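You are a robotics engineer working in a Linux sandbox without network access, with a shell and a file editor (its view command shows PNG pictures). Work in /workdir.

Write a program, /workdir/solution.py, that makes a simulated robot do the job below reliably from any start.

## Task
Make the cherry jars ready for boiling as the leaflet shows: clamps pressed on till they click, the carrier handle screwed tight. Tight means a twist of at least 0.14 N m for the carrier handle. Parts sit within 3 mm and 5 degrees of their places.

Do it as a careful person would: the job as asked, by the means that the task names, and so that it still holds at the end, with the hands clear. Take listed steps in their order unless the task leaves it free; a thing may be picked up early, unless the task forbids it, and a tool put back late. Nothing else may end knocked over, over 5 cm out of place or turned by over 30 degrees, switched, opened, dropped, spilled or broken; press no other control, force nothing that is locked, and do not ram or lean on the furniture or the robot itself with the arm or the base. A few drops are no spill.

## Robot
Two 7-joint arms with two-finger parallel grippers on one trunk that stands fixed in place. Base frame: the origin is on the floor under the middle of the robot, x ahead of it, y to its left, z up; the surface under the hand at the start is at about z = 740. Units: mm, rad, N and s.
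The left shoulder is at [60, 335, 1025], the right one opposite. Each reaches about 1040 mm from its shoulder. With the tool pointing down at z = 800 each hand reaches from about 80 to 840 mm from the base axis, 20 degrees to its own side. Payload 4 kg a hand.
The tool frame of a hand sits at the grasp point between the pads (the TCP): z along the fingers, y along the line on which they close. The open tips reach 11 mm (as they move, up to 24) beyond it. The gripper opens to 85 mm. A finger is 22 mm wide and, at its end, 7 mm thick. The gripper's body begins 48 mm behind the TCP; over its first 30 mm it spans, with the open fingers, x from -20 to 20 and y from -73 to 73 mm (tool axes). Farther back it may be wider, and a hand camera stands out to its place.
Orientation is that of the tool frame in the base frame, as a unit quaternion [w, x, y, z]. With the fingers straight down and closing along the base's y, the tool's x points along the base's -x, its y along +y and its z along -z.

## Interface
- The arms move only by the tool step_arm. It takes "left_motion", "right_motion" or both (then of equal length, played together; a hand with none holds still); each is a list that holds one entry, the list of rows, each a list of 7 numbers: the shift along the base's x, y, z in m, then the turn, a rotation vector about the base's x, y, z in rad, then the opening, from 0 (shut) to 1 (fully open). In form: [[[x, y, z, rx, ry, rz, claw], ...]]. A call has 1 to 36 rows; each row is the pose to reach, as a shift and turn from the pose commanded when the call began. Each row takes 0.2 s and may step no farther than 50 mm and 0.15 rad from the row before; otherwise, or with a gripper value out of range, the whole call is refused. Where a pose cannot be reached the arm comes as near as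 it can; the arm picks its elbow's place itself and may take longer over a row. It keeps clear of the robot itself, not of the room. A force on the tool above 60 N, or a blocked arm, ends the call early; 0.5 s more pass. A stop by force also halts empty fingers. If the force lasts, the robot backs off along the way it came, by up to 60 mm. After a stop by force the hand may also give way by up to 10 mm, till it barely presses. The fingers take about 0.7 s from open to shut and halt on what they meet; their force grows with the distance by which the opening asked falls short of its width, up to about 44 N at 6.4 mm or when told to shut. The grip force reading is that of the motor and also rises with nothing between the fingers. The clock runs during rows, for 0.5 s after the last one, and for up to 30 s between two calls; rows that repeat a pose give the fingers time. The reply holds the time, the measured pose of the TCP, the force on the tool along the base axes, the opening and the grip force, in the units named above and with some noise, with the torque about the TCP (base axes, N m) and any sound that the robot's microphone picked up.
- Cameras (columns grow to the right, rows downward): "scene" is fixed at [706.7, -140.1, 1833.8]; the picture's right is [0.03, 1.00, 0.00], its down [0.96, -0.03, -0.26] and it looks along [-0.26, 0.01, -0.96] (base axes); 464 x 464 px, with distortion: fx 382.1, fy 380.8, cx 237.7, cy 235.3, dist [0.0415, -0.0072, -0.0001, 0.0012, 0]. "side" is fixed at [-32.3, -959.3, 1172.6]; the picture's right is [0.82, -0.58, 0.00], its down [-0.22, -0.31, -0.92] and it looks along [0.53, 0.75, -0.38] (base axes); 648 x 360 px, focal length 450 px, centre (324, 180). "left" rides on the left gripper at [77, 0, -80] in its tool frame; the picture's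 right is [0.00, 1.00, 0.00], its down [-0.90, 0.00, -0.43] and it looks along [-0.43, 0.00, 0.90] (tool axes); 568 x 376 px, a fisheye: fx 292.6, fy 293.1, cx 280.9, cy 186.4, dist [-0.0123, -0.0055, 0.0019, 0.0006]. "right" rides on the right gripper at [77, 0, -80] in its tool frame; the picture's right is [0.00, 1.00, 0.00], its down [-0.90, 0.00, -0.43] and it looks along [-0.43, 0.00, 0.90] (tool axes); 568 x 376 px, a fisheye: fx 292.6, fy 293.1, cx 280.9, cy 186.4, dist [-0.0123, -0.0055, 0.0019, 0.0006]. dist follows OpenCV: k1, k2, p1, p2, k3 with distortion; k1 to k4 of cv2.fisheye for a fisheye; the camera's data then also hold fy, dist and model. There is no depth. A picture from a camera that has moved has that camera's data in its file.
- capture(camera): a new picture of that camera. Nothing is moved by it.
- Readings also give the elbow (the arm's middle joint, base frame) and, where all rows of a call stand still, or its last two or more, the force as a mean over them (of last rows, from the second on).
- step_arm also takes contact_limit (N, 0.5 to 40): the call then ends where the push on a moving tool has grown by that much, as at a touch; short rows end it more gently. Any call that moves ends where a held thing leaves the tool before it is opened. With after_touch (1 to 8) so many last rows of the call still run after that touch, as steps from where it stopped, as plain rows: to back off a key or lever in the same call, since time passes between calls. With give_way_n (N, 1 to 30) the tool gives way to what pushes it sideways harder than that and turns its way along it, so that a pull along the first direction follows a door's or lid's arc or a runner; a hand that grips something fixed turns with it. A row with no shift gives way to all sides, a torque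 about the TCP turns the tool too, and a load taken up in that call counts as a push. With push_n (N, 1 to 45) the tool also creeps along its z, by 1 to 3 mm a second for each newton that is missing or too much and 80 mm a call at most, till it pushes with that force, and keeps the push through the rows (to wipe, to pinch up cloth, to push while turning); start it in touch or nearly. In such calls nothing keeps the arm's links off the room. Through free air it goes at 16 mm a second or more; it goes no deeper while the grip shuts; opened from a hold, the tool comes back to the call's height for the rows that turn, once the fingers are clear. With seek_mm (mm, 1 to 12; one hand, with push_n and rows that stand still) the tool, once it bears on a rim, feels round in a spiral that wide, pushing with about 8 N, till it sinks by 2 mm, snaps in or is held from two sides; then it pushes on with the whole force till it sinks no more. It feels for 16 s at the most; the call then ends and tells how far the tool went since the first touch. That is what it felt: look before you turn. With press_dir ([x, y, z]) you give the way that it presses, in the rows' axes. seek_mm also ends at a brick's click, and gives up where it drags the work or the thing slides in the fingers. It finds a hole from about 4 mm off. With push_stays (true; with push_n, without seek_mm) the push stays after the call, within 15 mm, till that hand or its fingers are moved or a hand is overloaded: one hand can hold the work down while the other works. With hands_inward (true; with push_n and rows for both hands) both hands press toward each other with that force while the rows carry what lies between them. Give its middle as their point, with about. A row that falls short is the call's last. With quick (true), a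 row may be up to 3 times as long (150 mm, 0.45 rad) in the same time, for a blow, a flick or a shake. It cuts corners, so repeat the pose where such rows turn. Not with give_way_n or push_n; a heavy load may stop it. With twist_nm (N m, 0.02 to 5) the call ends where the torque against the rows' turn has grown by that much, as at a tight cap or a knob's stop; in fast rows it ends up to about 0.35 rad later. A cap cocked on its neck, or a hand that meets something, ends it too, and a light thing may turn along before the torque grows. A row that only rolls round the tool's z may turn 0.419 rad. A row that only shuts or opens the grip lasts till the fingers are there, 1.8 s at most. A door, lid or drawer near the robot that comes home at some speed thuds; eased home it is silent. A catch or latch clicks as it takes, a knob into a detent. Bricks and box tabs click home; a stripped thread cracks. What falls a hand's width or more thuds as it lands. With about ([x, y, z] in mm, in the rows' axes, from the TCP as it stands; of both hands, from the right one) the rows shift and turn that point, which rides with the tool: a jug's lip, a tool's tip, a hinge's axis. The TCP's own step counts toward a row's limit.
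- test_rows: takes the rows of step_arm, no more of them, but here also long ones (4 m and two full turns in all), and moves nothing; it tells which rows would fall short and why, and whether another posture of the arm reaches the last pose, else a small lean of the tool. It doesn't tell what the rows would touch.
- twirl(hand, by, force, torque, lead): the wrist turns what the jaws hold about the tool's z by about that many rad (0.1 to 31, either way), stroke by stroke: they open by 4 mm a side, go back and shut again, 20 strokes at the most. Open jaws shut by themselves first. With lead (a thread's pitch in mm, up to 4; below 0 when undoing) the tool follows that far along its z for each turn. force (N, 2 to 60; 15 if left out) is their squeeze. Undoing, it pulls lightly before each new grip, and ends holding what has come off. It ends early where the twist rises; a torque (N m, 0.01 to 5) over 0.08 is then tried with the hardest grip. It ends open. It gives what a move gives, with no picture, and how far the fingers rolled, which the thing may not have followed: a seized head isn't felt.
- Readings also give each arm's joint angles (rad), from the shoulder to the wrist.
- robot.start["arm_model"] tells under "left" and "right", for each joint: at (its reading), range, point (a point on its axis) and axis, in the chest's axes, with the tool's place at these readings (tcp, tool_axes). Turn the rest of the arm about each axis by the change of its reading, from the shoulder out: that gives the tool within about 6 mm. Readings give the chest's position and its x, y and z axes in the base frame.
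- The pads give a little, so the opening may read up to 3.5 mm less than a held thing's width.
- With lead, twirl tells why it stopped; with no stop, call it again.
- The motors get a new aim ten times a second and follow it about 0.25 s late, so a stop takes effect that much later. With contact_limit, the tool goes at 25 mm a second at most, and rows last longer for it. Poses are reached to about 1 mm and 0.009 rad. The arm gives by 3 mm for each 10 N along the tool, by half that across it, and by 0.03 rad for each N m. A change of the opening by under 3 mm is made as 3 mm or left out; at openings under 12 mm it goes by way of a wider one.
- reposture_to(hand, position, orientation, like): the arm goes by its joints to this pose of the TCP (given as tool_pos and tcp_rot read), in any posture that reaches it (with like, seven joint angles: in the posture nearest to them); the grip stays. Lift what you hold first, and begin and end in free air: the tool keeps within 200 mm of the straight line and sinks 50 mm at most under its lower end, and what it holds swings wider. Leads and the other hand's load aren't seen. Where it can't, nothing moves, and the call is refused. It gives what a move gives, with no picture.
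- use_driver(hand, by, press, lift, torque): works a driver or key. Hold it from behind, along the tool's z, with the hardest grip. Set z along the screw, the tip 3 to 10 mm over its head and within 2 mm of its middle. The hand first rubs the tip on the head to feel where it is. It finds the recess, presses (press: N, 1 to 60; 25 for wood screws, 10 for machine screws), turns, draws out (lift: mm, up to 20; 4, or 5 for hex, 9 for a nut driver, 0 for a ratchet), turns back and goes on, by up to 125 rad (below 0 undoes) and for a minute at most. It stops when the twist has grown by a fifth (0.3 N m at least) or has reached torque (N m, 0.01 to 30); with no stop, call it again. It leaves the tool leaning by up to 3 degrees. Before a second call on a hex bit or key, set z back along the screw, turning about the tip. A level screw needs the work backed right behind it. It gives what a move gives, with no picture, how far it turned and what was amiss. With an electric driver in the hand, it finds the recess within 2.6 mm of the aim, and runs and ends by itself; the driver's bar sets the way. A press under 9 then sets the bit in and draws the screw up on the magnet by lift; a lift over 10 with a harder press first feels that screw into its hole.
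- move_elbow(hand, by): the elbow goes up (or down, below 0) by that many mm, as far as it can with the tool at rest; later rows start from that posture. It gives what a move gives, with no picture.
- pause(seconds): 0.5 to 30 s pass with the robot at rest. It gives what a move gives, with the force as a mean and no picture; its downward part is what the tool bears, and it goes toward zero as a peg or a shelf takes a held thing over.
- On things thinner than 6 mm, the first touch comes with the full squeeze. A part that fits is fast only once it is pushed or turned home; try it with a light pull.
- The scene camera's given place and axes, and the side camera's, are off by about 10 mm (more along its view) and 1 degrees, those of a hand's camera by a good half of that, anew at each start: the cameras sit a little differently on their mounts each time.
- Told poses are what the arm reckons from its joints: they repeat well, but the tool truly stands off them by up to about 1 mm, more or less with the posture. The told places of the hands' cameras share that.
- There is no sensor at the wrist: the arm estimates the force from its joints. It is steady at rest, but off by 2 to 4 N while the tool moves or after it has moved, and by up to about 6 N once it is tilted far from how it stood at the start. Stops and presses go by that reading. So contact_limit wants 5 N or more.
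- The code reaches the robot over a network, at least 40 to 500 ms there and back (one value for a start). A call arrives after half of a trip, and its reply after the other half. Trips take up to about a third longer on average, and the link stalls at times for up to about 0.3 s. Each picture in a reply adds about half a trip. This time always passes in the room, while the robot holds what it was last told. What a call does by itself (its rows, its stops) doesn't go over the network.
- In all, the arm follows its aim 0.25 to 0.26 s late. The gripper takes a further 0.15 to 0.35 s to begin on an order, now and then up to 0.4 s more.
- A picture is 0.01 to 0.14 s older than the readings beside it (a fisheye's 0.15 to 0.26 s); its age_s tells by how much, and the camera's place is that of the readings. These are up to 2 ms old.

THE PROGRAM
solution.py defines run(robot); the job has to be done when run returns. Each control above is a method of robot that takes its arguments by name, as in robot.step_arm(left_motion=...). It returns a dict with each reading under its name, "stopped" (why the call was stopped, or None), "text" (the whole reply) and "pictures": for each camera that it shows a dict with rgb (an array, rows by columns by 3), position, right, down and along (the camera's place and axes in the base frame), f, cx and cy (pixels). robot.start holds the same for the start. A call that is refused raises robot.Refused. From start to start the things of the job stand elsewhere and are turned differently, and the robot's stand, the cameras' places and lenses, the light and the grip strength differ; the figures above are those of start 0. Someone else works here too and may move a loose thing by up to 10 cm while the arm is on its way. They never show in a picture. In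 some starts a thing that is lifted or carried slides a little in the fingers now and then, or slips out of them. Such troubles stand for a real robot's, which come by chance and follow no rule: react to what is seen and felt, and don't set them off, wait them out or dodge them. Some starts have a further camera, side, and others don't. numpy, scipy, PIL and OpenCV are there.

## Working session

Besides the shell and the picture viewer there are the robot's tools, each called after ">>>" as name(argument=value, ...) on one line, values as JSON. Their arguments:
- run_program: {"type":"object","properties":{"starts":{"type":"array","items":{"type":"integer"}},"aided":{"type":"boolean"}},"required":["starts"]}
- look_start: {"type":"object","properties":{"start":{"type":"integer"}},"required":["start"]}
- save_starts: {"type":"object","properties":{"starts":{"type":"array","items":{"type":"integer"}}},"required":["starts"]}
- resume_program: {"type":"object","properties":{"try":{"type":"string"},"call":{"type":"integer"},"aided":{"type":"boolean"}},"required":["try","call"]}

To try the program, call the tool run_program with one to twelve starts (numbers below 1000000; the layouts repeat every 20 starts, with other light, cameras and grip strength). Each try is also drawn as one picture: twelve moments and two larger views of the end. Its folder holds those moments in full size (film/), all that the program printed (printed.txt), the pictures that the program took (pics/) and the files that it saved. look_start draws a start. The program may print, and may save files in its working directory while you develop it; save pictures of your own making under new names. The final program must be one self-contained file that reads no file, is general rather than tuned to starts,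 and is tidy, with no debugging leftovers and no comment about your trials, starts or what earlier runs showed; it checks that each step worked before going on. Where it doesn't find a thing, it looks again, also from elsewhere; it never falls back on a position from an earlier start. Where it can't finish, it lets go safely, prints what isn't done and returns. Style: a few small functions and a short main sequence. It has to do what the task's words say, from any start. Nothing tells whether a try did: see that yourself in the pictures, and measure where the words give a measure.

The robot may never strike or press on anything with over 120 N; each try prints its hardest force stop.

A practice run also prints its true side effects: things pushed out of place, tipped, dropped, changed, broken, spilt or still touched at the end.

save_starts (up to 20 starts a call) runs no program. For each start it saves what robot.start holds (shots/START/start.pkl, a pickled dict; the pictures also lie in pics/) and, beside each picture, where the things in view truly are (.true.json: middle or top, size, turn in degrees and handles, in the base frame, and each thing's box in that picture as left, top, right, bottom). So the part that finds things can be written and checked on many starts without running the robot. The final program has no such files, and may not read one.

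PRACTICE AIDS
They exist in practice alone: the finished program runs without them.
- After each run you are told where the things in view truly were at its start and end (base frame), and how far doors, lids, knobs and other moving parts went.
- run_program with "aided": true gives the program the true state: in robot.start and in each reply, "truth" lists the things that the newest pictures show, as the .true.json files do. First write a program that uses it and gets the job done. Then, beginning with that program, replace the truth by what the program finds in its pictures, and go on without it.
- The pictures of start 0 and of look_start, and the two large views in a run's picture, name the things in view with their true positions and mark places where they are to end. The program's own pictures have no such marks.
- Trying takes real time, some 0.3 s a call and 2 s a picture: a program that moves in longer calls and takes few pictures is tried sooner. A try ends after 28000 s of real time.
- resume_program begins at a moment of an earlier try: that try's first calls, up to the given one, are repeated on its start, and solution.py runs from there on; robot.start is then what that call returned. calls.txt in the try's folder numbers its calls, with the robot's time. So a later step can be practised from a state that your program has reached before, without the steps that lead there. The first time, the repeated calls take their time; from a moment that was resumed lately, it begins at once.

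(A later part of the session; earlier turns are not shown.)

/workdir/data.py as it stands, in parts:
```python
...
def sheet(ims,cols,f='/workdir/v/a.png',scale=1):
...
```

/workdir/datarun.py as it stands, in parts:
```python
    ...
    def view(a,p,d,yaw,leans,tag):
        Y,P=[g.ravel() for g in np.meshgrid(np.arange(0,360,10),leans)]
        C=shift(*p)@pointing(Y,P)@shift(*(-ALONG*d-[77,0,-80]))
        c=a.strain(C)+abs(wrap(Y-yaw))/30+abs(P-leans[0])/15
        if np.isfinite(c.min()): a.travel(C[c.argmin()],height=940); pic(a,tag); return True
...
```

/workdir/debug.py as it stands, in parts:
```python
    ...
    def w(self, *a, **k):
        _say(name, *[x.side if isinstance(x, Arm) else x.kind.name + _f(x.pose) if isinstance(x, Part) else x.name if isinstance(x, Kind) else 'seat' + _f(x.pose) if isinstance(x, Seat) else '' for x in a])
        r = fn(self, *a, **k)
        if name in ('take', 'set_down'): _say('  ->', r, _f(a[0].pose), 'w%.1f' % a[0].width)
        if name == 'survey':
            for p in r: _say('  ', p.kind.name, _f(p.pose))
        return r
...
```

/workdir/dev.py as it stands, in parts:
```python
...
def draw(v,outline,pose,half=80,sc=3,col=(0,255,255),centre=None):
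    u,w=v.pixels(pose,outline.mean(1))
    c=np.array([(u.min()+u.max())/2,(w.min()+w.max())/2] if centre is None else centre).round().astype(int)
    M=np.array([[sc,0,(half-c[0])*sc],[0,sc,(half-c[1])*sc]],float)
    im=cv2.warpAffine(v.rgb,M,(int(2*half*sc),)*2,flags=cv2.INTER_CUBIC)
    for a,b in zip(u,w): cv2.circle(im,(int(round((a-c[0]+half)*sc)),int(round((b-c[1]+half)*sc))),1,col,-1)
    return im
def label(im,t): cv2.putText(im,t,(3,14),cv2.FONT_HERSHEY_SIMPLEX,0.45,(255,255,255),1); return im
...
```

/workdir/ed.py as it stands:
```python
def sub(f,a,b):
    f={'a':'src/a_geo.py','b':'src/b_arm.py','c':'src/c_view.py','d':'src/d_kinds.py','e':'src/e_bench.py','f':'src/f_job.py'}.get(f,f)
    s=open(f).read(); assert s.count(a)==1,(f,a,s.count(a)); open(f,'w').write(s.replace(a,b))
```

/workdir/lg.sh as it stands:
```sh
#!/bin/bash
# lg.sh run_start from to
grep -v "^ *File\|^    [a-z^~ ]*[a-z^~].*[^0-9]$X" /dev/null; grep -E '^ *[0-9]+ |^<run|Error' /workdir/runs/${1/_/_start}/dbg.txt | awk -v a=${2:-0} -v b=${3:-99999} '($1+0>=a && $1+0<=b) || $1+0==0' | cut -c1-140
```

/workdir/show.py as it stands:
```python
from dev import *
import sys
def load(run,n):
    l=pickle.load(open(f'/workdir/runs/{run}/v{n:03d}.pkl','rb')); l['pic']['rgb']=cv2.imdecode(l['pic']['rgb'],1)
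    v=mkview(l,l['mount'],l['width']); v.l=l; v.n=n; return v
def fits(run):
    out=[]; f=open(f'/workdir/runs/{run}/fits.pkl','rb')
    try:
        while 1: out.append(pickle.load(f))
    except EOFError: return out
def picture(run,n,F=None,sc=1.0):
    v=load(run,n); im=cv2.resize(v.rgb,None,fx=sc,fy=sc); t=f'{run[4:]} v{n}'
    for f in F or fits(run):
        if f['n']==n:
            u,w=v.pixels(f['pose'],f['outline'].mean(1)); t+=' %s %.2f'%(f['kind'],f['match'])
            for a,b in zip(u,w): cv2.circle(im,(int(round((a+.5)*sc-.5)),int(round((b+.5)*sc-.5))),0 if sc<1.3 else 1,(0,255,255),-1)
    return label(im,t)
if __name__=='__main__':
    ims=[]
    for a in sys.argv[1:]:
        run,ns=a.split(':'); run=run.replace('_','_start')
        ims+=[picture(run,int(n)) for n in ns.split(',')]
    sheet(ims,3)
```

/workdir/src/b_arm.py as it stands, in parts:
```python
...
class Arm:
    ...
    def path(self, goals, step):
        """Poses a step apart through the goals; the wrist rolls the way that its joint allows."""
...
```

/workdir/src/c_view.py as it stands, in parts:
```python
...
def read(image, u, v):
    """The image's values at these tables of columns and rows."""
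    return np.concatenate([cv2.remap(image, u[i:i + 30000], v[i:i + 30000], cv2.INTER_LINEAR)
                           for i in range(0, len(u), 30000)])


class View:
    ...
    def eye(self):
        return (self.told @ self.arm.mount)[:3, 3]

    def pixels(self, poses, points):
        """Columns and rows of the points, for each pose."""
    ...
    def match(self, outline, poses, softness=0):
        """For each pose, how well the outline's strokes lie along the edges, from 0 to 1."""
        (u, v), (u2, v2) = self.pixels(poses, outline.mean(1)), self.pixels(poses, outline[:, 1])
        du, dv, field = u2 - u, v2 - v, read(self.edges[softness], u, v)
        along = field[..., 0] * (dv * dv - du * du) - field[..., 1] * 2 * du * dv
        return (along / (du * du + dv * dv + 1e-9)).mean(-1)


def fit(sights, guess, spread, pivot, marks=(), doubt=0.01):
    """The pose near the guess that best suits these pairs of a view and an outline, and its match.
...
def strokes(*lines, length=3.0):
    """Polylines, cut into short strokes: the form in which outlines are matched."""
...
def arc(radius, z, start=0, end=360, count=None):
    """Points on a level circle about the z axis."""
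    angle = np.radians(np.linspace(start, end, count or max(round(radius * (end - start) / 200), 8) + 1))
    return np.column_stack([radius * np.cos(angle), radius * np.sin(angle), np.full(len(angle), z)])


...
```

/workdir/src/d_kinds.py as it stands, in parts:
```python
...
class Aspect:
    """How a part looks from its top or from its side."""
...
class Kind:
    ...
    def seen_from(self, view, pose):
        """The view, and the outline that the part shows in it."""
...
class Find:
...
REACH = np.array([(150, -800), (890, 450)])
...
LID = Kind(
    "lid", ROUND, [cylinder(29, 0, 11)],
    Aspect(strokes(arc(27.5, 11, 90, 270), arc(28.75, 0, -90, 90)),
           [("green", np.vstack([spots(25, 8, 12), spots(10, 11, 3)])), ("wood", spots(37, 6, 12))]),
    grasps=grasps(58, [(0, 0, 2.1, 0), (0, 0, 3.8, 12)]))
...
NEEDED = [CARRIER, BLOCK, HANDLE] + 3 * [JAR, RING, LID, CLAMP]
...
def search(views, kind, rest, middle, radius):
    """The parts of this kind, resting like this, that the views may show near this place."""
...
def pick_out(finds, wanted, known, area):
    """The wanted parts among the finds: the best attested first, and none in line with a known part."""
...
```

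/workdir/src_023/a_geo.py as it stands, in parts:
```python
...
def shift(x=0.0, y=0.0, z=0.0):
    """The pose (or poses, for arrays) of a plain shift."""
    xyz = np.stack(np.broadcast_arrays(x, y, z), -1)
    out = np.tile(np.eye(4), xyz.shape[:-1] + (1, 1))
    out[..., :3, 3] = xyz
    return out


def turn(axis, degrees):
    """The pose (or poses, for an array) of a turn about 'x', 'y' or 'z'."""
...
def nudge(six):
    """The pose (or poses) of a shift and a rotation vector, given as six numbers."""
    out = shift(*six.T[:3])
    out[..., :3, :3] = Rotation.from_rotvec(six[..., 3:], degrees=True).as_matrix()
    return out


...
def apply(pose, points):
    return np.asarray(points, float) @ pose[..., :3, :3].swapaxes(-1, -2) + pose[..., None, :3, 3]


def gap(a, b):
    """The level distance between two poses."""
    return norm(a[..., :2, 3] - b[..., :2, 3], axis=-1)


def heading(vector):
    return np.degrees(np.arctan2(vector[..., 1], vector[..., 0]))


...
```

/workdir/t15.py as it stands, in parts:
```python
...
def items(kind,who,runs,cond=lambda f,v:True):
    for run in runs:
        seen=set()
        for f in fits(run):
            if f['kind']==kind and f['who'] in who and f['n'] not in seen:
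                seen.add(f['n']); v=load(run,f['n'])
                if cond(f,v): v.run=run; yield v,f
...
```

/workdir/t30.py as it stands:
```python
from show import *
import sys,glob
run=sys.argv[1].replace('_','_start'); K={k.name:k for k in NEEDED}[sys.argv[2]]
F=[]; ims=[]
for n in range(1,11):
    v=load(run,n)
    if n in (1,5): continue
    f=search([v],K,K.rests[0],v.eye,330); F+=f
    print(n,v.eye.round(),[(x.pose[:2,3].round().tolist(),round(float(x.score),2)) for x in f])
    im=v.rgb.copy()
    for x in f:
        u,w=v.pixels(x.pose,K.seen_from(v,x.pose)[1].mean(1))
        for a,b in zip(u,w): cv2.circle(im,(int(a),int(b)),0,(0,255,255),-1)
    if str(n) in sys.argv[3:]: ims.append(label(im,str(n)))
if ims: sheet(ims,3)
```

View /workdir/v/a.png

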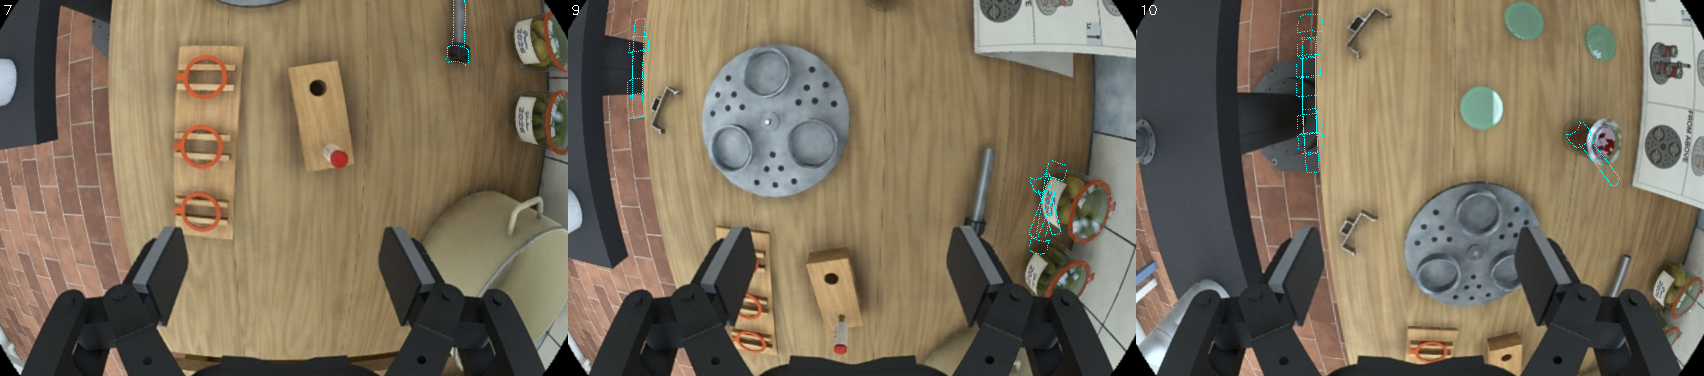

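```bash
cd /workdir && cat > t31.py <<'E'
from show import *
import sys,glob,re,os
KS={k.name:k for k in NEEDED}
def finds(run):
    fn=f'runs/{run}/finds.pkl'
    if not os.path.exists(fn):
        skip=[int(n) for n in re.findall(r'v(\d+) align',open(f'runs/{run}/dbg.txt').read())]
        F=[]
        for n in range(1,9+len(skip)):
            if n in skip: continue
            v=load(run,n); F+=[(f.kind.name,f.pose,f.score,f.eye) for K in KS.values() for f in search([v],K,K.rests[0],v.eye,330)]
        pickle.dump(F,open(fn,'wb'))
    return [Find(KS[k],*r) for k,*r in pickle.load(open(fn,'rb'))]
def att(find,F):
    o=[f for f in F if f.kind is find.kind and norm(f.eye-find.eye)>50]
    return find.score+0.9*max([f.score for f in o if gap(f.pose,find.pose)<12],default=0)
if __name__=='__main__':
  for r in sorted(glob.glob(sys.argv[1])):
    run=r[5:]; F=finds(run); P=pick_out(F,NEEDED,[],REACH); s=''
    for K in KS.values():
        mine=[p for p in P if p.kind is K]; rest=pick_out([f for f in F if f.kind is K],[K],P,REACH)
        A=lambda p:att(next(f for f in F if f.pose is p.pose),F)
        s+=' %s %.2f/%.2f'%(K.name[:2],min([A(p) for p in mine],default=0),A(rest[0]) if rest else 0)
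    print(run[9:],s,flush=True)
E
(OMP_NUM_THREADS=1 python t31.py 'runs/02[13]*' > v/o1.txt & OMP_NUM_THREADS=1 python t31.py 'runs/024*' > v/o2.txt; wait); cat v/o1.txt v/o2.txt
```

```text
31  ca 1.48/0.00 bl 1.38/1.38 ha 0.65/0.00 ja 0.56/0.00 ri 0.54/0.00 li 1.39/0.00 cl 0.72/0.00
32  ca 1.43/0.00 bl 1.17/1.17 ha 0.79/0.00 ja 0.25/0.00 ri 0.50/0.00 li 1.36/0.00 cl 0.66/0.20
35  ca 1.46/0.00 bl 1.09/1.09 ha 0.85/0.45 ja 0.53/0.00 ri 0.40/0.00 li 1.41/0.00 cl 0.61/0.17
36  ca 1.43/0.00 bl 1.15/1.15 ha 0.77/0.00 ja 0.23/0.00 ri 1.04/0.00 li 0.70/0.00 cl 0.69/0.27
37  ca 1.34/0.00 bl 1.35/1.35 ha 0.70/0.00 ja 0.58/0.00 ri 0.55/0.00 li 1.36/0.00 cl 0.47/0.00
38  ca 1.52/0.00 bl 1.31/1.31 ha 0.80/0.15 ja 0.28/0.00 ri 0.58/0.00 li 1.51/0.00 cl 0.55/0.00
39  ca 1.28/0.00 bl 1.45/1.45 ha 0.59/0.00 ja 0.47/0.00 ri 0.98/0.00 li 1.33/0.00 cl 0.70/0.24
40  ca 1.46/0.00 bl 1.29/1.29 ha 0.66/0.00 ja 0.49/0.00 ri 0.59/0.00 li 1.36/0.00 cl 0.49/0.00
41  ca 1.54/0.00 bl 1.36/1.36 ha 0.76/0.24 ja 0.58/0.00 ri 0.95/0.00 li 1.49/0.00 cl 0.34/0.18
42  ca 1.51/0.00 bl 1.41/1.41 ha 0.41/0.00 ja 0.51/0.00 ri 1.06/0.00 li 1.32/0.00 cl 0.32/0.26
43  ca 1.27/0.00 bl 1.33/1.33 ha 0.61/0.25 ja 0.80/0.00 ri 0.53/0.00 li 1.35/0.00 cl 0.73/0.00
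44  ca 1.25/0.00 bl 1.26/1.26 ha 0.86/0.00 ja 0.24/0.00 ri 0.85/0.00 li 1.46/0.00 cl 0.53/0.19
45  ca 1.23/0.00 bl 1.38/1.38 ha 0.93/0.00 ja 0.42/0.00 ri 0.83/0.00 li 1.36/0.00 cl 0.68/0.00
46  ca 1.24/0.00 bl 1.03/1.03 ha 0.59/0.16 ja 0.56/0.00 ri 0.57/0.00 li 1.50/0.00 cl 0.72/0.00
57  ca 1.37/0.00 bl 1.27/1.27 ha 0.52/0.00 ja 0.64/0.00 ri 0.53/0.00 li 1.37/0.00 cl 0.67/0.00
60  ca 1.50/0.00 bl 1.37/1.37 ha 0.58/0.00 ja 0.57/0.00 ri 0.58/0.00 li 1.38/0.00 cl 0.47/0.29
47  ca 1.18/0.00 bl 0.87/0.87 ha 0.53/0.00 ja 0.72/0.00 ri 0.47/0.00 li 1.50/0.00 cl 0.62/0.00
48  ca 1.35/0.00 bl 0.00/0.00 ha 0.49/0.19 ja 0.34/0.00 ri 0.47/0.00 li 1.44/0.00 cl 0.68/0.00
49  ca 1.25/0.00 bl 1.44/1.44 ha 0.21/0.21 ja 0.29/0.00 ri 1.11/0.00 li 1.43/0.00 cl 0.68/0.16
50  ca 1.56/0.00 bl 1.38/1.38 ha 0.35/0.22 ja 0.51/0.00 ri 0.84/0.00 li 1.42/0.00 cl 0.59/0.00
51  ca 1.26/0.00 bl 1.31/1.31 ha 0.59/0.00 ja 0.55/0.00 ri 0.51/0.00 li 1.39/0.00 cl 0.71/0.18
52  ca 1.54/0.00 bl 1.35/1.35 ha 0.90/0.00 ja 0.38/0.00 ri 0.57/0.00 li 1.38/0.00 cl 0.65/0.00
53  ca 1.54/0.00 bl 1.11/1.11 ha 0.76/0.26 ja 0.52/0.00 ri 1.11/0.00 li 1.38/0.00 cl 0.47/0.20
54  ca 1.18/0.00 bl 0.95/0.95 ha 0.85/0.00 ja 0.42/0.00 ri 0.86/0.00 li 1.04/0.00 cl 0.69/0.00
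55  ca 1.35/0.00 bl 1.02/1.02 ha 0.69/0.00 ja 0.42/0.00 ri 0.57/0.00 li 1.31/0.00 cl 0.71/0.00
56  ca 1.36/0.00 bl 1.36/1.36 ha 0.74/0.19 ja 0.24/0.00 ri 1.03/0.00 li 0.69/0.00 cl 0.60/0.00
58  ca 1.21/0.00 bl 1.37/1.37 ha 0.76/0.19 ja 0.27/0.00 ri 0.63/0.00 li 1.54/0.00 cl 0.69/0.27
59  ca 1.44/0.00 bl 1.21/1.21 ha 0.44/0.00 ja 0.29/0.00 ri 1.09/0.00 li 1.28/0.00 cl 0.65/0.21
```

```bash
cd /workdir && ./lg.sh 024_58 | grep -B12 -A45 -m1 SETBACK | cut -c1-125; ./lg.sh 024_58 | grep "check ring"
```

```text
 572   -> None (518.7 -83.3 789.4 y-121 t46) w22.0
 574 take right clamp(508.8 -100.0 740.0 y-30 t0)  
 592   v82 look clamp (508.1 -101.2 740.0 y-31 t0) m0.68 d [-0.7 -1.2  0. ] [ 0.   0.  -0.8]
 594   v83 look clamp (508.2 -100.9 740.0 y-31 t0) m0.71 d [0.1 0.3 0. ] [ 0.   0.  -0.4]
 599   -> True (508.3 -100.9 789.4 y59 t0) w22.0
 599 set_down right seat(569.0 -199.0 818.0 y-163 t0)
 606   v84 carry clamp (568.5 -199.0 890.5 y-162 t0) m0.32 d [ 0.3 -0.   0.1] [ 0.4 -0.1 -0.4]
 607   v85 look carrier (631.8 -212.6 740.0 y-163 t0) m0.70 d [0.  0.1 0. ] [0. 0. 0.]
 612    ! right (569.4 -198.8 870.6 y-73 t1) w22.0 [-2.  0.  2.] row 12 (right hand): touch
 612   -> None (569.4 -198.8 870.6 y-73 t1) w22.0
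 612 press_home right
 615    ! right (572.1 -197.6 868.6 y-73 t1) w22.0 [-3. -1.  5.] row 12 (right hand): touch
 620 SETBACK the clamp did not click
 620 let_go
 623 find_again clamp(569.0 -198.9 818.0 y-163 t0) 
 631   v86,87 tri clamp (569.0 -198.2 818.0 y17 t0) m0.53
 631 install clamp(569.0 -198.2 818.0 y17 t0) seat(569.0 -198.9 818.0 y-163 t0)
 631 take right clamp(569.0 -198.2 818.0 y-163 t0)  
 642   v88 look clamp (569.3 -197.3 818.0 y-162 t0) m0.51 d [ 0.3  0.9 -0. ] [0.  0.  0.9]
 643   v89 look clamp (569.3 -197.3 818.0 y-162 t0) m0.52 d [-0.1  0.  -0. ] [ 0.   0.  -0.6]
 648   -> True (569.7 -197.0 869.0 y-72 t0) w22.0
 648 set_down right seat(569.0 -198.9 818.0 y17 t0)
 656   v90 carry clamp (568.7 -199.0 889.9 y17 t0) m0.35 d [ 0.3 -0.2  0.1] [ 0.1 -0.2  0.2]
 658   v91 look carrier (632.1 -212.9 740.0 y-163 t0) m0.55 d [ 0.3 -0.2  0. ] [ 0.   0.  -0.1]
 662    ! right (570.0 -198.5 870.0 y107 t0) w22.0 [-0. -0.  1.] row 12 (right hand): touch
 662   -> None (570.0 -198.5 870.0 y107 t0) w22.0
 662 press_home right
 665    ! right (570.9 -198.7 868.7 y108 t0) w22.0 [1. 1. 4.] row 8 (right hand): touch
 669 SETBACK the clamp did not click
 669 let_go
 672 find_again clamp(569.3 -199.0 818.0 y17 t0) 
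 681   v92,93 tri clamp (569.9 -198.5 818.0 y18 t0) m0.61
 681 install clamp(569.9 -198.5 818.0 y18 t0) seat(569.3 -199.0 818.0 y-163 t0)
 681 take right clamp(569.9 -198.5 818.0 y18 t0)  
 691   v94 look clamp (570.1 -199.1 818.0 y19 t0) m0.54 d [ 0.2 -0.5 -0. ] [0.  0.  0.3]
 693   v95 look clamp (570.3 -199.1 818.0 y19 t0) m0.52 d [ 0.2 -0.  -0. ] [ 0.   0.  -0.2]
 697   -> True (570.5 -199.3 867.1 y108 t0) w22.0
 697 set_down right seat(569.3 -199.0 818.0 y-163 t0)
 705   v96 carry clamp (569.9 -198.9 890.3 y-163 t0) m0.34 d [ 0.3 -0.3  0.1] [ 0.3 -0.1 -0.1]
 707   v97 look carrier (632.0 -212.7 740.0 y-163 t0) m0.67 d [-0.1  0.2  0. ] [0.  0.  0.1]
 712    ! right (568.6 -199.1 867.0 y-73 t0) w22.0 [-1.  2.  2.] row 13 (right hand): touch
 712   -> None (568.6 -199.1 867.0 y-73 t0) w22.0
 712 press_home right
 715    ! right (570.5 -198.0 865.4 y-73 t0) w22.0 [-3.  2.  2.] row 11 (right hand): touch heard: snap
 719   v98 look carrier (631.7 -212.6 740.0 y-163 t0) m0.66 d [-0.3  0.1  0. ] [ 0.  0. -0.]
 719   v98 check clamp (570.4 -199.4 818.0 y-164 t0) m0.55 d [-1.3  1.   0. ] [ 0.   0.  -0.9]
 719 install handle(791.9 -489.5 748.8 y105 t86) seat(631.7 -212.6 754.0 y-163 t0)
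 719 take right handle(791.9 -489.5 748.8 y105 t86)  
 725   v99 look handle (790.4 -491.6 748.8 y104 t86) m0.63 d [-0.5 -1.9 -0. ] [ 0.   0.  -0.8]
 727   v100 look handle (790.9 -491.9 748.8 y104 t86) m0.64 d [ 0.7 -0.2  0. ] [ 0.  -0.  -0.2]
 732   -> True (761.8 -371.7 766.3 y-77 t41) w32.8
 732 set_down right seat(574.8 -30.0 740.0 y150 t0)
 745   v101 carry handle (574.9 -30.5 889.9 y150 t1) m0.65 d [-2.1 -0.2  2.6] [-0.1  1.5  0.1]
 750    ! right (564.7 -23.4 865.4 y-30 t47) w32.8 [-2.  0.  3.] row 9 (right hand): touch
 750   -> None (564.7 -23.4 865.4 y-30 t47) w32.8
 753 take right handle(574.8 -30.0 740.0 y150 t0)  
 762   v102 look handle (574.7 -29.7 740.0 y150 t0) m0.67 d [-0.1  0.3  0. ] [ 0.  0. -0.]
 764   v103 look handle (574.8 -29.6 740.0 y150 t0) m0.67 d [0.1 0.  0. ] [ 0.  0. -0.]
 210   v35 check ring (652.5 -274.1 826.5 y-73 t2) m0.85 d [0.5 0.5 0.5] [-1.1 -1.2  0.2]
 247   v41 check ring (676.0 -165.9 826.1 y107 t2) m0.83 d [ 0.5 -0.4  0.1] [-0.4 -1.7 -0.4]
 283   v47 check ring (569.2 -198.8 826.6 y106 t1) m0.86 d [-0.1 -0.2  0.6] [ 0.  -0.5 -0.7]
```

```bash
cd /workdir && ./lg.sh 024_58 280 400 | grep -A7 "set_down right seat(5[67]" | cut -c1-125; cat > t32.py <<'E'
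from show import *
ims=[]
run=sys.argv[1].replace('_','_start'); c=np.array(eval(sys.argv[2]),float)
for n in sys.argv[3:]:
    v=load(run,int(n)); u,w=v.pixels(shift(),c[None]); r=int(292*52/norm(v.eye-c))
    im=cv2.getRectSubPix(v.rgb,(2*r,2*r),(float(u[0]),float(w[0]))); ims.append(label(cv2.resize(im,(330,330),interpolation=cv2.INTER_CUBIC),n))
sheet(ims,5)
E
grep -h "check lid" runs/024_start58/dbg.txt | cut -c1-100; python t32.py 024_58 569,-199,830 47 53 59 65 75 85 86 87 92 98
```

```text
 346 set_down right seat(568.9 -198.9 828.0 y-43 t0)
 356   v60 carry lid (572.9 -202.9 872.3 y-43 t0) m0.43 d [-5.  -0.1  2.9] [-0.   0.4  0.3]
 357   v61 look carrier (631.9 -213.1 740.0 y-163 t0) m0.39 d [ 0.3 -0.3  0. ] [ 0.   0.  -0.1]
 361    ! right (562.5 -192.2 855.4 y138 t12) w58.0 [-2. -0.  2.] row 6 (right hand): touch
 361   -> None (562.5 -192.2 855.4 y138 t12) w58.0
 364   v62 look carrier (632.4 -213.1 740.0 y-163 t0) m0.66 d [0.5 0.  0. ] [0.  0.  0.2]
 364   v62 check lid (568.7 -198.8 828.0 y-163 t0) m0.44 d [ 0.8 -0.7  0. ] [ 0.  0. -0.]
 364 install clamp(414.3 -66.5 747.0 y-64 t90) seat(651.9 -273.8 818.0 y-163 t0)
 307   v52 check lid (649.5 -274.2 828.0 y-163 t0) m0.63 d [1.8 0.1 0. ] [ 0.  0. -0.]
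 334   v57 check lid (675.3 -167.8 828.0 y-163 t0) m0.54 d [0.5 0.8 0. ] [ 0.  0. -0.]
 364   v62 check lid (568.7 -198.8 828.0 y-163 t0) m0.44 d [ 0.8 -0.7  0. ] [ 0.  0. -0.]
```

View /workdir/v/a.png

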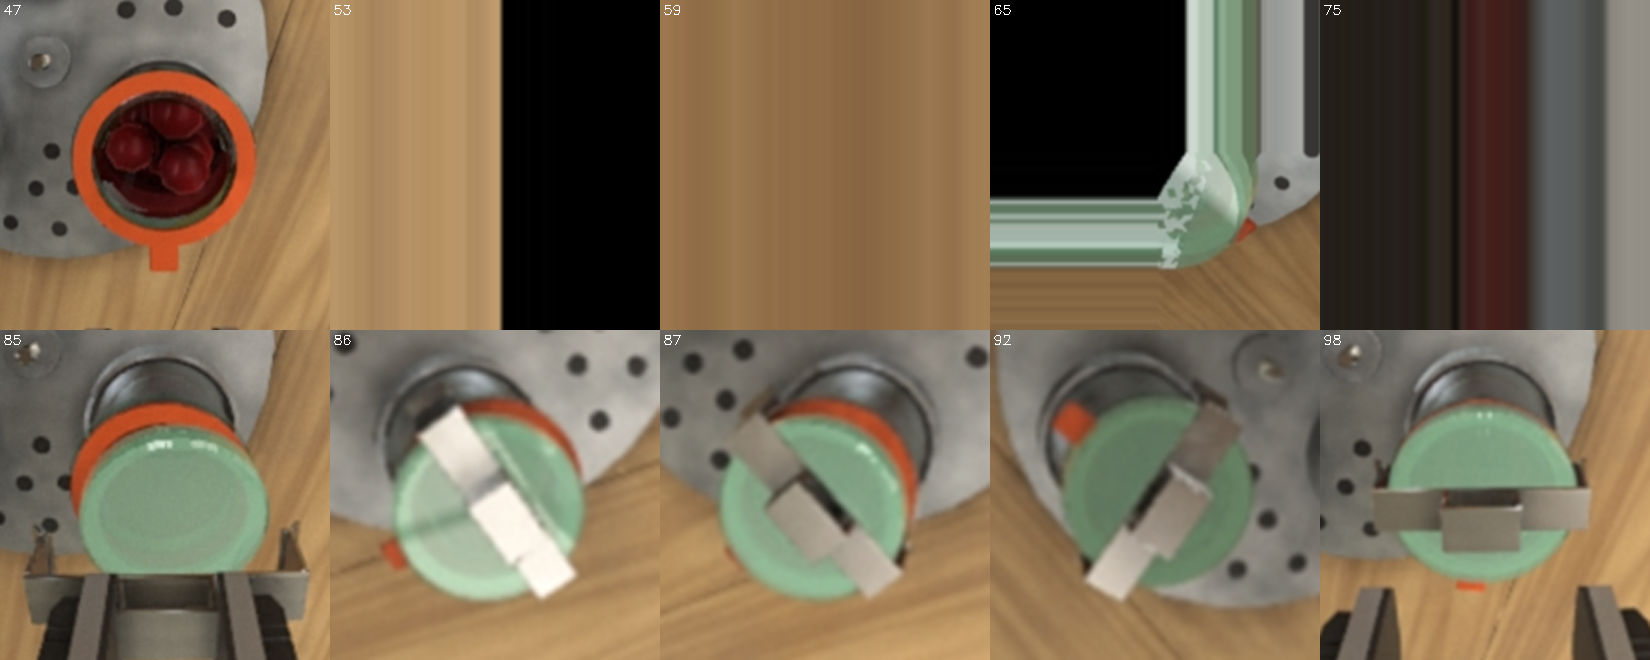

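```bash
cd /workdir && ./lg.sh 024_58 334 347 | cut -c1-110; cat > t33.py <<'E'
from show import *
ims=[]
for a in sys.argv[1:]:
    run,ns=a.split(':'); run=run.replace('_','_start'); F=fits(run)
    for n in ns.split(','):
        v=load(run,int(n))
        for f in F:
            if f['n']==int(n) and f['kind']!='carrier':
                ims.append(label(draw(v,f['outline'],f['pose'],85,2.2),'%s %s %.2f'%(run[9:],n,f['match'])))
sheet(ims,4)
E
python t33.py 024_58:59,60,62,57; grep -h "carry lid" runs/02[134]*/dbg.txt | sed 's/.*m0/m0/' | awk -F'[][]' '{split($2,a," "); if (a[1]>1.5||a[1]<-1.5||a[3]>2.2||a[3]<-2.2) print}'
```

```text
   0 survey   
 334   v57 look carrier (631.6 -212.8 740.0 y-163 t0) m0.68 d [ 0.  -0.1  0. ] [ 0.   0.  -0.1]
 334   v57 check lid (675.3 -167.8 828.0 y-163 t0) m0.54 d [0.5 0.8 0. ] [ 0.  0. -0.]
 334 install lid(496.8 212.8 740.0 y12 t0) seat(568.9 -198.9 828.0 y-163 t0)
 334 take right lid(496.8 212.8 740.0 y102 t0)  
 340   v58 look lid (495.2 211.0 740.0 y102 t0) m0.77 d [-1.6 -1.8  0. ] [ 0.  0. -0.]
 341   v59 look lid (495.3 211.2 740.0 y102 t0) m0.76 d [0.1 0.2 0. ] [ 0.  0. -0.]
 346   -> True (495.9 207.4 762.6 y-78 t12) w58.0
 346 set_down right seat(568.9 -198.9 828.0 y-43 t0)
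m0.59 d [ 1.6  0.  -0.7] [-0.  -0.6  0.3]
m0.59 d [0.1 0.2 4. ] [0.1 0.1 0. ]
m0.57 d [-0.6  0.1 -2.7] [ 0.1 -0.2 -0.5]
m0.53 d [0.2 0.  5.7] [-0.1  0.1  0.1]
m0.41 d [-4.   0.7  1.7] [-0.2  0.2 -0.1]
m0.62 d [ 0.3 -0.   3.1] [ 0.  -0.1  0.1]
m0.51 d [ 1.7  0.1 -1.8] [-0.4  0.   0.4]
m0.43 d [-5.  -0.1  2.9] [-0.   0.4  0.3]
```

View /workdir/v/a.png

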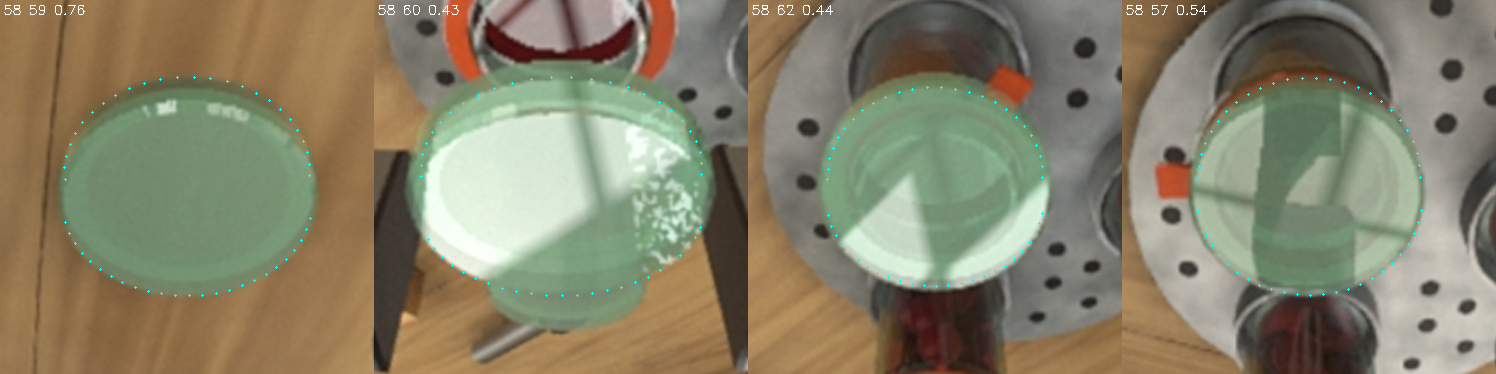

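```bash
cd /workdir && cat > t34.py <<'E'
from show import *
import glob,sys
from dataclasses import replace
def data():
    for r in sorted(glob.glob('runs/02[134]*')):
        run=r[5:]
        for f in fits(run):
            if f['kind']=='lid' and f['who'] in ('carry','check'): yield run,f,load(run,f['n'])
if __name__=='__main__':
  # radial profile of edge match for circles, about the told pose
  acc={}
  for run,f,v in data():
    if f['match']<.5 or norm(f['pose'][:3,3]-f['guess'][:3,3])>1.5: continue
    fac=heading(apply(inv(f['pose']),[v.eye])[0])
    for side,(a,b) in dict(near=(-70,70),far=(110,250)).items():
      for z in (0,11):
        acc.setdefault((f['who'],side,z),[]).append([v.match(apply(turn('z',fac),strokes(arc(r,z,a,b))),f['pose'][None])[0] for r in np.arange(20,31.1,.5)])
  print(' '*22,' '.join('%4.1f'%r for r in np.arange(20,31.1,.5)))
  for k,v in acc.items(): print('%-19s'%' '.join(map(str,k)),len(v),' '.join('%4.0f'%(100*x) for x in np.mean(v,0)))
E
OMP_NUM_THREADS=1 python t34.py
```

```text
                       20.0 20.5 21.0 21.5 22.0 22.5 23.0 23.5 24.0 24.5 25.0 25.5 26.0 26.5 27.0 27.5 28.0 28.5 29.0 29.5 30.0 30.5 31.0
carry near 0        77   11   16   17   19   18   16   14   18   23   26   24   23   25   27   21   19   33   61   60   22    2   -1   -1
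carry near 11       77   -3   -3   -3   -3   -2    0    3    6    7    9   10   12   12   16   27   19    4   12   36   45   30   18   16
carry far 0         77   -0   -0   -1   -1   -0    1    6   13   19   18   13   10   10   10   11   11    9    7    5    3    2    2    4
carry far 11        77   12   11   10   11   15   19   22   21   20   18   15   14   21   39   63   76   65   40   20   11    7    6    5
check near 0        59    2    5   10   20   31   34   27   18   15   18   21   26   32   39   42   48   58   69   67   48   36   40   41
check near 11       59    0    0    0    0    1    4    9   14   18   20   20   18   15   13   17   24   25   25   35   49   54   49   43
check far 0         59   12   13   13   12   10    9    9   10   12   14   18   21   23   21   17   14   12    9    6    5    7   14   25
check far 11        59   22   20   16   12   10    9   11   15   19   22   23   25   31   45   60   68   60   43   27   14    7    4    4
```

```bash
cd /workdir && cat > t35.py <<'E'
from t34 import *
base=[arc(27.5, 11, 90, 270), arc(28.75, 0, -90, 90)]
VAR={'A':strokes(*base),'B':strokes(*base,arc(27,11,-60,60)),'C':strokes(arc(27.4,11),arc(28.75,0,-90,90))}
def fit2(sights, guess, spread, pivot, doubt, plans):
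    spread, dice = np.array(spread, float), np.random.default_rng(0); held=inv(pivot)@guess; out=[]
    def merit(tries,soft):
        poses = pivot @ nudge(tries * spread) @ held
        return np.mean([view.match(outline, poses, soft) for view, outline in sights], axis=0)-doubt*(tries**2).sum(1)
    for wide,plan in plans:
        mean, scatter = np.zeros(6), wide*np.eye(6)
        for softness in plan:
            tries = dice.multivariate_normal(mean, scatter, 70 * np.count_nonzero(spread)) * (spread > 0)
            best = tries[np.argsort(-merit(tries,softness))[:len(tries) // 14]]
            mean, scatter = best.mean(0), 0.15 * scatter + 1.2 * np.cov(best.T)
        out.append(mean)
    out=np.array(out); mean=out[merit(out,0).argmax()]
    pose = pivot @ nudge(mean * spread) @ held
    return pose, np.mean([view.match(outline, pose[None]) for view, outline in sights])
P1=[(1,(2,2,1,1,1,0,0,0,0))]; P2=P1+[(.2,(0,0,0,0))]
if __name__=='__main__':
  R={}
  for run,f,v in data():
    s=''; bad=False
    for name,o,P in (('A',VAR['A'],P1),('A2',VAR['A'],P2),('B',VAR['B'],P1),('B2',VAR['B'],P2)):
        K=replace(LID,top=Aspect(o,LID.top.marks)); g=f['guess']
        if f['who']=='carry': pv=v.tool; p,m=fit2([K.seen_from(v,g)],g,[2,.7,3,.7,.5,.7],pv,.015,P)
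        else: pv=g; p,m=fit2([K.seen_from(v,g)],g,[2,2,0,0,0,0],g,.01,P)
        d=pv[:3,:3].T@(p[:3,3]-g[:3,3]); R.setdefault((f['who'],name),[]).append([*d,m]); bad|=norm(d)>2.5
        s+=' | %s %s %.2f'%(name,d.round(1),m)
    if bad: print(run[9:],f['n'],f['who'],s)
  for k,v in R.items(): print(k,np.mean(v,0).round(2),np.std(v,0).round(2))
E
OMP_NUM_THREADS=1 python t35.py
```

```text
37 70 carry  | A [0.1 0.2 4. ] 0.59 | A2 [0.1 0.2 4. ] 0.59 | B [0.2 0.2 4. ] 0.51 | B2 [0.2 0.2 4. ] 0.51
42 52 check  | A [ 1.8 -1.7  0. ] 0.56 | A2 [ 2.  -1.9  0. ] 0.57 | B [ 0.3 -0.4  0. ] 0.51 | B2 [ 0.3 -0.4  0. ] 0.51
42 58 carry  | A [-0.7  0.  -2.7] 0.57 | A2 [-0.7  0.  -2.7] 0.57 | B [-0.7  0.1 -2.7] 0.50 | B2 [-0.7  0.1 -2.7] 0.50
43 60 carry  | A [0.2 0.1 5.7] 0.53 | A2 [0.2 0.1 5.7] 0.53 | B [0.2 0.1 5.6] 0.52 | B2 [0.2 0.1 5.6] 0.52
57 50 carry  | A [-3.9  0.8  1.7] 0.41 | A2 [ 0.3  0.1 -0.5] 0.40 | B [ 0.4  0.1 -0.5] 0.47 | B2 [ 0.4  0.1 -0.5] 0.47
57 52 check  | A [-2.1  1.5  0. ] 0.50 | A2 [-2.1  1.7  0. ] 0.51 | B [-2.1  1.8  0. ] 0.56 | B2 [-2.1  1.8  0. ] 0.56
60 55 check  | A [-1.9 -1.9  0. ] 0.65 | A2 [-1.9 -2.   0. ] 0.65 | B [-1.9 -1.6  0. ] 0.52 | B2 [-1.9 -1.6  0. ] 0.52
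49 66 carry  | A [ 0.3 -0.   3.1] 0.62 | A2 [ 0.3 -0.   3.1] 0.62 | B [ 0.4 -0.1  2.9] 0.49 | B2 [ 0.4 -0.1  2.9] 0.49
52 66 carry  | A [ 1.7  0.2 -1.8] 0.51 | A2 [ 1.7  0.2 -1.8] 0.51 | B [ 1.8  0.3 -1.8] 0.49 | B2 [ 1.8  0.3 -1.8] 0.49
58 60 carry  | A [-4.8 -0.1  2.9] 0.43 | A2 [ 0.4 -0.1 -0.9] 0.43 | B [ 0.4 -0.2 -0.8] 0.47 | B2 [ 0.4 -0.2 -0.8] 0.47
('carry', 'A') [ 0.38  0.03 -0.18  0.59] [0.88 0.21 1.13 0.06]
('carry', 'A2') [ 0.47  0.02 -0.24  0.59] [0.55 0.19 1.07 0.06]
('carry', 'B') [ 0.51  0.02 -0.26  0.52] [0.54 0.19 1.05 0.06]
('carry', 'B2') [ 0.51  0.02 -0.26  0.52] [0.54 0.19 1.05 0.06]
('check', 'A') [0.15 0.39 0.   0.66] [0.89 0.92 0.   0.08]
('check', 'A2') [0.15 0.41 0.   0.66] [0.89 0.93 0.   0.08]
('check', 'B') [0.09 0.31 0.   0.55] [0.86 0.84 0.   0.06]
('check', 'B2') [0.09 0.35 0.   0.55] [0.91 0.86 0.   0.06]
```

```bash
cd /workdir && python - <<'E'
from ed import sub
sub('d','Aspect(strokes(arc(27.5, 11, 90, 270), arc(28.75, 0, -90, 90)),','Aspect(strokes(arc(27.5, 11, 90, 270), arc(27, 11, -60, 60), arc(28.75, 0, -90, 90)),')
E
cat > t36.py <<'E'
from show import *
import glob,re
R={}
for r in sorted(glob.glob('runs/02[134]*')):
    run=r[5:]; F={(f['n'],f['who']):f for f in fits(run)}; seat=None
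    for l in open(r+'/dbg.txt'):
        m=re.search(r'set_down \w+ seat\(\S+ \S+ (\S+)',l)
        if m: seat=float(m.group(1))
        m=re.search(r'v(\d+) carry (\w+)',l)
        if m: f=F[int(m.group(1)),'carry']; tool=pickle.load(open(r+'/v%03d.pkl'%f['n'],'rb'))['pose']; dz=(inv(f['pose'])@tool)[2,3]
        m=re.search(r'-> None \(\S+ \S+ (\S+)',l)
        if m and seat>749.5: R.setdefault(f['kind'],[]).append((round(float(m.group(1))-seat-dz,1),run[9:],f['n']))
for k,v in R.items():
    v.sort(); print(k,len(v),np.percentile([x[0] for x in v],[0,10,50,90]).round(1),v[-4:])
out=[]
from t34 import data
for run,f,v in data():
    if f['who']=='check':
        g=f['guess']; p,m=fit([LID.seen_from(v,g)],g,[2,2,2,3,3,0],g); d=inv(g)@p
        out.append((round(norm(d[:3,3]),1),d[:3,3].round(1).tolist(),round(np.degrees(np.arccos(d[2,2])),1),round(float(m),2),run[9:],f['n']))
for o in sorted(out)[-7:]: print(o)
print([o for o in out if o[-2:]==('58',62)], np.percentile([o[2] for o in out],[50,90,100]))
E
OMP_NUM_THREADS=1 python t36.py
```

```text
jar 84 [-3.  -1.1  0.6  1.4] [(np.float64(2.3), '55', 22), (np.float64(6.1), '56', 27), (np.float64(7.5), '32', 30), (np.float64(7.6), '43', 17)]
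ring 84 [-0.9 -0.4  1.   1.6] [(np.float64(1.8), '60', 45), (np.float64(1.9), '52', 45), (np.float64(2.0), '32', 36), (np.float64(2.0), '52', 39)]
lid 84 [-0.1  0.3  1.   1.6] [(np.float64(1.8), '38', 55), (np.float64(1.9), '52', 66), (np.float64(2.2), '48', 71), (np.float64(3.0), '58', 60)]
clamp 86 [-1.3 -0.6 -0.1  1.2] [(np.float64(2.1), '39', 71), (np.float64(2.6), '58', 90), (np.float64(3.2), '58', 84), (np.float64(4.5), '55', 83)]
handle 26 [4.1 4.4 5.  5.5] [(np.float64(5.4), '54', 108), (np.float64(5.6), '37', 152), (np.float64(5.6), '60', 111), (np.float64(5.7), '52', 101)]
thermometer 26 [-0.4 -0.1  0.4  0.8] [(np.float64(0.8), '54', 113), (np.float64(0.9), '59', 100), (np.float64(1.0), '48', 159), (np.float64(1.3), '60', 116)]
(np.float64(3.5), [-0.4, -1.7, 3.0], np.float64(3.4), 0.7, '41', 55)
(np.float64(3.6), [1.8, 1.2, 2.9], np.float64(6.7), 0.64, '47', 66)
(np.float64(3.7), [2.1, 0.0, 3.1], np.float64(4.7), 0.65, '47', 57)
(np.float64(3.8), [-2.1, 0.0, 3.1], np.float64(5.7), 0.6, '48', 78)
(np.float64(3.8), [-1.0, -1.6, 3.3], np.float64(6.7), 0.71, '38', 52)
(np.float64(3.8), [-0.2, -1.0, 3.7], np.float64(5.5), 0.59, '54', 53)
(np.float64(3.9), [-0.9, 1.8, 3.4], np.float64(4.1), 0.61, '55', 62)
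[(np.float64(1.7), [1.0, -0.9, 1.1], np.float64(2.6), 0.54, '58', 62)] [2.85 6.47 8.3 ]
```

```bash
cd /workdir && ./lg.sh 024_51 | grep -B4 -A8 SETBACK | cut -c1-120; echo; ./lg.sh 024_52 | grep -B3 -A6 SETBACK | cut -c1-120; echo; ./lg.sh 024_48 | grep -B4 -A3 SETBACK | cut -c1-120
```

```text
 411 take left clamp(311.2 -85.1 747.0 y118 t90)  
 425   v66 look clamp (309.4 -80.7 747.0 y117 t90) m0.66 d [-1.5  4.6  0. ] [ 0.   0.  -0.8]
 427   v67 look clamp (309.0 -80.3 747.0 y118 t90) m0.71 d [-0.4  0.3  0. ] [0.  0.  0.2]
 430    ! left (292.5 -48.1 776.1 y-62 t0) w39.4 [ 0. -0.  2.] row 7 (left hand): touch
 430 SETBACK the fingers met something on their way to the clamp
 430 let_go
 433 find_again clamp(309.0 -80.3 747.0 y118 t90) 
 449   v68,69 tri clamp (309.6 -81.6 747.0 y118 t90) m0.40
 449 install clamp(309.6 -81.6 747.0 y118 t90) seat(411.7 -301.9 818.0 y179 t0)
 449 take left clamp(309.6 -81.6 747.0 y118 t90)  
 471   v70 look clamp (309.7 -78.9 747.0 y117 t90) m0.73 d [0.2 2.7 0. ] [-0.   0.  -0.3]
 473   v71 look clamp (308.8 -79.2 747.0 y117 t90) m0.66 d [-0.7 -0.2  0. ] [-0.   0.  -0.5]
 478   -> True (295.3 -51.9 766.1 y27 t0) w13.9

 100 install jar(386.6 134.3 740.0 y12 t0) seat(613.7 -348.4 750.0 y-28 t0)
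 100 take right jar(386.6 134.3 740.0 y102 t0)  
 106   v20 look jar (386.1 135.3 740.0 y102 t0) m0.03 d [-0.5  1.   0. ] [ 0.  0. -0.]
 106 SETBACK the jar is not where it was
 106 let_go
 109 find_again jar(386.6 134.3 740.0 y102 t0) 
 123   v21,22 tri jar (331.0 111.9 740.0 y0 t0) m0.44
 123 install jar(331.0 111.9 740.0 y0 t0) seat(613.7 -348.4 750.0 y-28 t0)
 123 take right jar(331.0 111.9 740.0 y120 t0)  
 143   v23 look jar (329.5 112.2 740.0 y120 t0) m0.45 d [-1.6  0.2  0. ] [0. 0. 0.]

 158   v24 look jar (555.4 -194.0 740.0 y87 t0) m0.55 d [-0.3  0.6  0. ] [ 0.  0. -0.]
 164   -> True (555.2 -193.9 815.1 y87 t15) w58.4
 164 set_down right seat(785.9 -308.3 750.0 y8 t0)
 168    ! right (593.6 -212.8 889.8 y74 t15) w4.8 [ 1.  0. -0.] row 4 (right hand): the held thing left the tool
 168 SETBACK the right hand was stopped in row 4 (right hand): the held thing left the tool; the commanded pose is now t
 168 let_go
 171 find_again jar(593.7 -212.5 740.0 y87 t0) 
 181   v25,26 tri jar (563.2 -196.4 740.0 y0 t0) m0.48
--
 330   -> None (823.2 -323.6 841.2 y158 t11) w9.6
 334   v47 look carrier (726.4 -284.2 740.0 y-112 t0) m0.55 d [-0.  -0.2  0. ] [0. 0. 0.]
 334   v47 check ring (786.3 -309.0 826.2 y-21 t1) m0.79 d [ 0.2 -0.5  0.2] [ 0.1 -1.1  0.7]
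 334 install ring(609.8 -581.3 762.0 y169 t0) seat(718.6 -221.7 826.0 y158 t0)
 334 SETBACK there is no way to take the ring to its place
 334 let_go
 338 find_again ring(609.8 -581.3 762.0 y169 t0) 
 350   v48,49 tri ring (604.6 -580.8 762.0 y174 t0) m0.70
--
 413 take right ring(580.5 -670.2 762.0 y-180 t0)  
 418   v57 look ring (581.3 -671.2 762.0 y179 t0) m0.52 d [ 0.8 -1.   0. ] [ 0.   0.  -1.7]
 420   v58 look ring (580.3 -670.9 762.0 y-179 t0) m0.56 d [-1.   0.3  0. ] [0. 0. 2.]
 424    ! right (580.6 -697.1 785.6 y1 t0) w24.8 [1. 1. 0.] row 8 (right hand): touch
 426 SETBACK the fingers did not close on the ring
 426 let_go
 429 find_again ring(580.3 -670.9 762.0 y-179 t0) 
 438   v59,60 tri ring (580.7 -674.9 762.0 y173 t0) m0.76
--
1218   v127 check handle (726.8 -284.1 754.0 y-112 t0) m0.58 d [-0.2 -0.   0. ] [0. 0. 0.]
1218 install thermometer(580.9 -563.8 745.0 y-94 t0) seat(726.8 -284.3 830.0 y-112 t0)
1218 take right thermometer(580.9 -563.8 745.0 y-94 t0)  
1226   v128 look thermometer (577.1 -567.5 745.0 y-94 t0) m0.10 d [-3.8 -3.7  0. ] [ 0.  0. -0.]
1226 SETBACK the thermometer is not where it was
1226 let_go
1230 find_again thermometer(580.9 -563.8 745.0 y-94 t0) 
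1240 SETBACK the thermometer is not near where it was
1240 survey   
1408    thermometer (770.6 -615.1 745.0 y0 t0)
1420   v155,156 tri thermometer (769.9 -614.3 745.0 y12 t0) m0.58
```

```bash
cd /workdir && grep "block\|survey\|calibrate" runs/024_start48/dbg.txt | head -5; sed -i 's/for n in range(1,11):/for n in range(1,19):/' t30.py; OMP_NUM_THREADS=1 python t30.py 024_48 block 7 9 15
```

```text
   0 survey   
 123    block (577.9 -603.6 740.0 y-94 t0)
 123 calibrate
1240 survey   
2 [ 440.  130. 1122.] [([658.0, 42.0], 0.06), ([702.0, 98.0], 0.05), ([671.0, 34.0], 0.04), ([756.0, 165.0], -0.02)]
3 [ 590.  101. 1122.] [([393.0, 156.0], 0.1), ([389.0, 127.0], 0.07), ([395.0, 156.0], 0.09), ([361.0, 62.0], 0.11), ([511.0, -10.0], 0.02)]
4 [ 500. -120. 1122.] [([565.0, -164.0], 0.17), ([382.0, 86.0], 0.06), ([546.0, -163.0], 0.07), ([578.0, -143.0], 0.04), ([391.0, -110.0], 0.07), ([388.0, 52.0], 0.04), ([579.0, -218.0], 0.03)]
6 [ 399. -499. 1132.] [([579.0, -608.0], 0.1), ([489.0, -576.0], 0.08), ([455.0, -464.0], 0.05), ([474.0, -555.0], 0.08), ([478.0, -564.0], 0.08), ([719.0, -577.0], 0.1), ([612.0, -521.0], 0.08)]
7 [ 598. -430. 1133.] [([467.0, -360.0], 0.18), ([589.0, -608.0], 0.06), ([505.0, -576.0], 0.11), ([634.0, -530.0], 0.11), ([599.0, -524.0], 0.09), ([586.0, -541.0], 0.04), ([613.0, -610.0], 0.02)]
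8 [ 438. -269. 1132.] [([453.0, -343.0], 0.12), ([572.0, -171.0], 0.11), ([666.0, -214.0], 0.08), ([478.0, -457.0], 0.13), ([511.0, -183.0], 0.04), ([479.0, -523.0], 0.05), ([492.0, -565.0], 0.1)]
9 [ 668. -168. 1131.] [([562.0, -164.0], 0.1), ([589.0, -146.0], 0.03), ([627.0, -459.0], 0.0), ([559.0, -148.0], 0.04), ([541.0, -64.0], 0.05), ([609.0, -209.0], 0.01), ([625.0, -459.0], 0.0)]
10 [ 478.   21. 1132.] [([570.0, -152.0], 0.23), ([578.0, -200.0], 0.03), ([704.0, 98.0], 0.05), ([669.0, 46.0], 0.06), ([580.0, -139.0], 0.03), ([584.0, -227.0], 0.01)]
11 [ 398.  175. 1092.] [([646.0, 48.0], 0.08), ([747.0, 160.0], 0.04), ([672.0, 29.0], 0.03), ([753.0, 159.0], 0.02)]
12 [ 545.  146. 1092.] [([397.0, 231.0], 0.09), ([396.0, 103.0], 0.06), ([662.0, 39.0], 0.04)]
13 [ 455.  -74. 1093.] [([698.0, 92.0], 0.17), ([562.0, -153.0], 0.15), ([509.0, -154.0], 0.06), ([663.0, -202.0], 0.07), ([546.0, -146.0], 0.06), ([386.0, -88.0], 0.08), ([659.0, 42.0], 0.06)]
14 [ 353. -454. 1102.] [([438.0, -380.0], 0.13), ([597.0, -610.0], 0.1), ([468.0, -545.0], 0.09), ([578.0, -541.0], 0.06), ([565.0, -519.0], 0.06), ([470.0, -542.0], 0.07), ([610.0, -522.0], 0.05)]
15 [ 553. -384. 1102.] [([463.0, -359.0], 0.2), ([597.0, -521.0], 0.16), ([595.0, -607.0], 0.06), ([506.0, -573.0], 0.08), ([578.0, -604.0], 0.12), ([506.0, -549.0], 0.07), ([578.0, -604.0], 0.1)]
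16 [ 399. -224. 1102.] [([450.0, -333.0], 0.16), ([574.0, -167.0], 0.09), ([543.0, -154.0], 0.11), ([475.0, -461.0], 0.18), ([504.0, -169.0], 0.03), ([633.0, -245.0], 0.09), ([569.0, -153.0], 0.04)]
17 [ 623. -124. 1102.] [([561.0, -161.0], 0.14), ([586.0, -147.0], 0.06), ([580.0, -157.0], 0.07), ([509.0, -167.0], 0.06), ([541.0, -61.0], 0.03), ([554.0, -144.0], 0.04), ([659.0, -385.0], 0.02)]
18 [ 433.   66. 1102.] [([541.0, -60.0], 0.12), ([700.0, 94.0], 0.08), ([379.0, -8.0], 0.05), ([565.0, -201.0], 0.05), ([677.0, 40.0], 0.06), ([535.0, -11.0], 0.03), ([502.0, -55.0], 0.02)]
```

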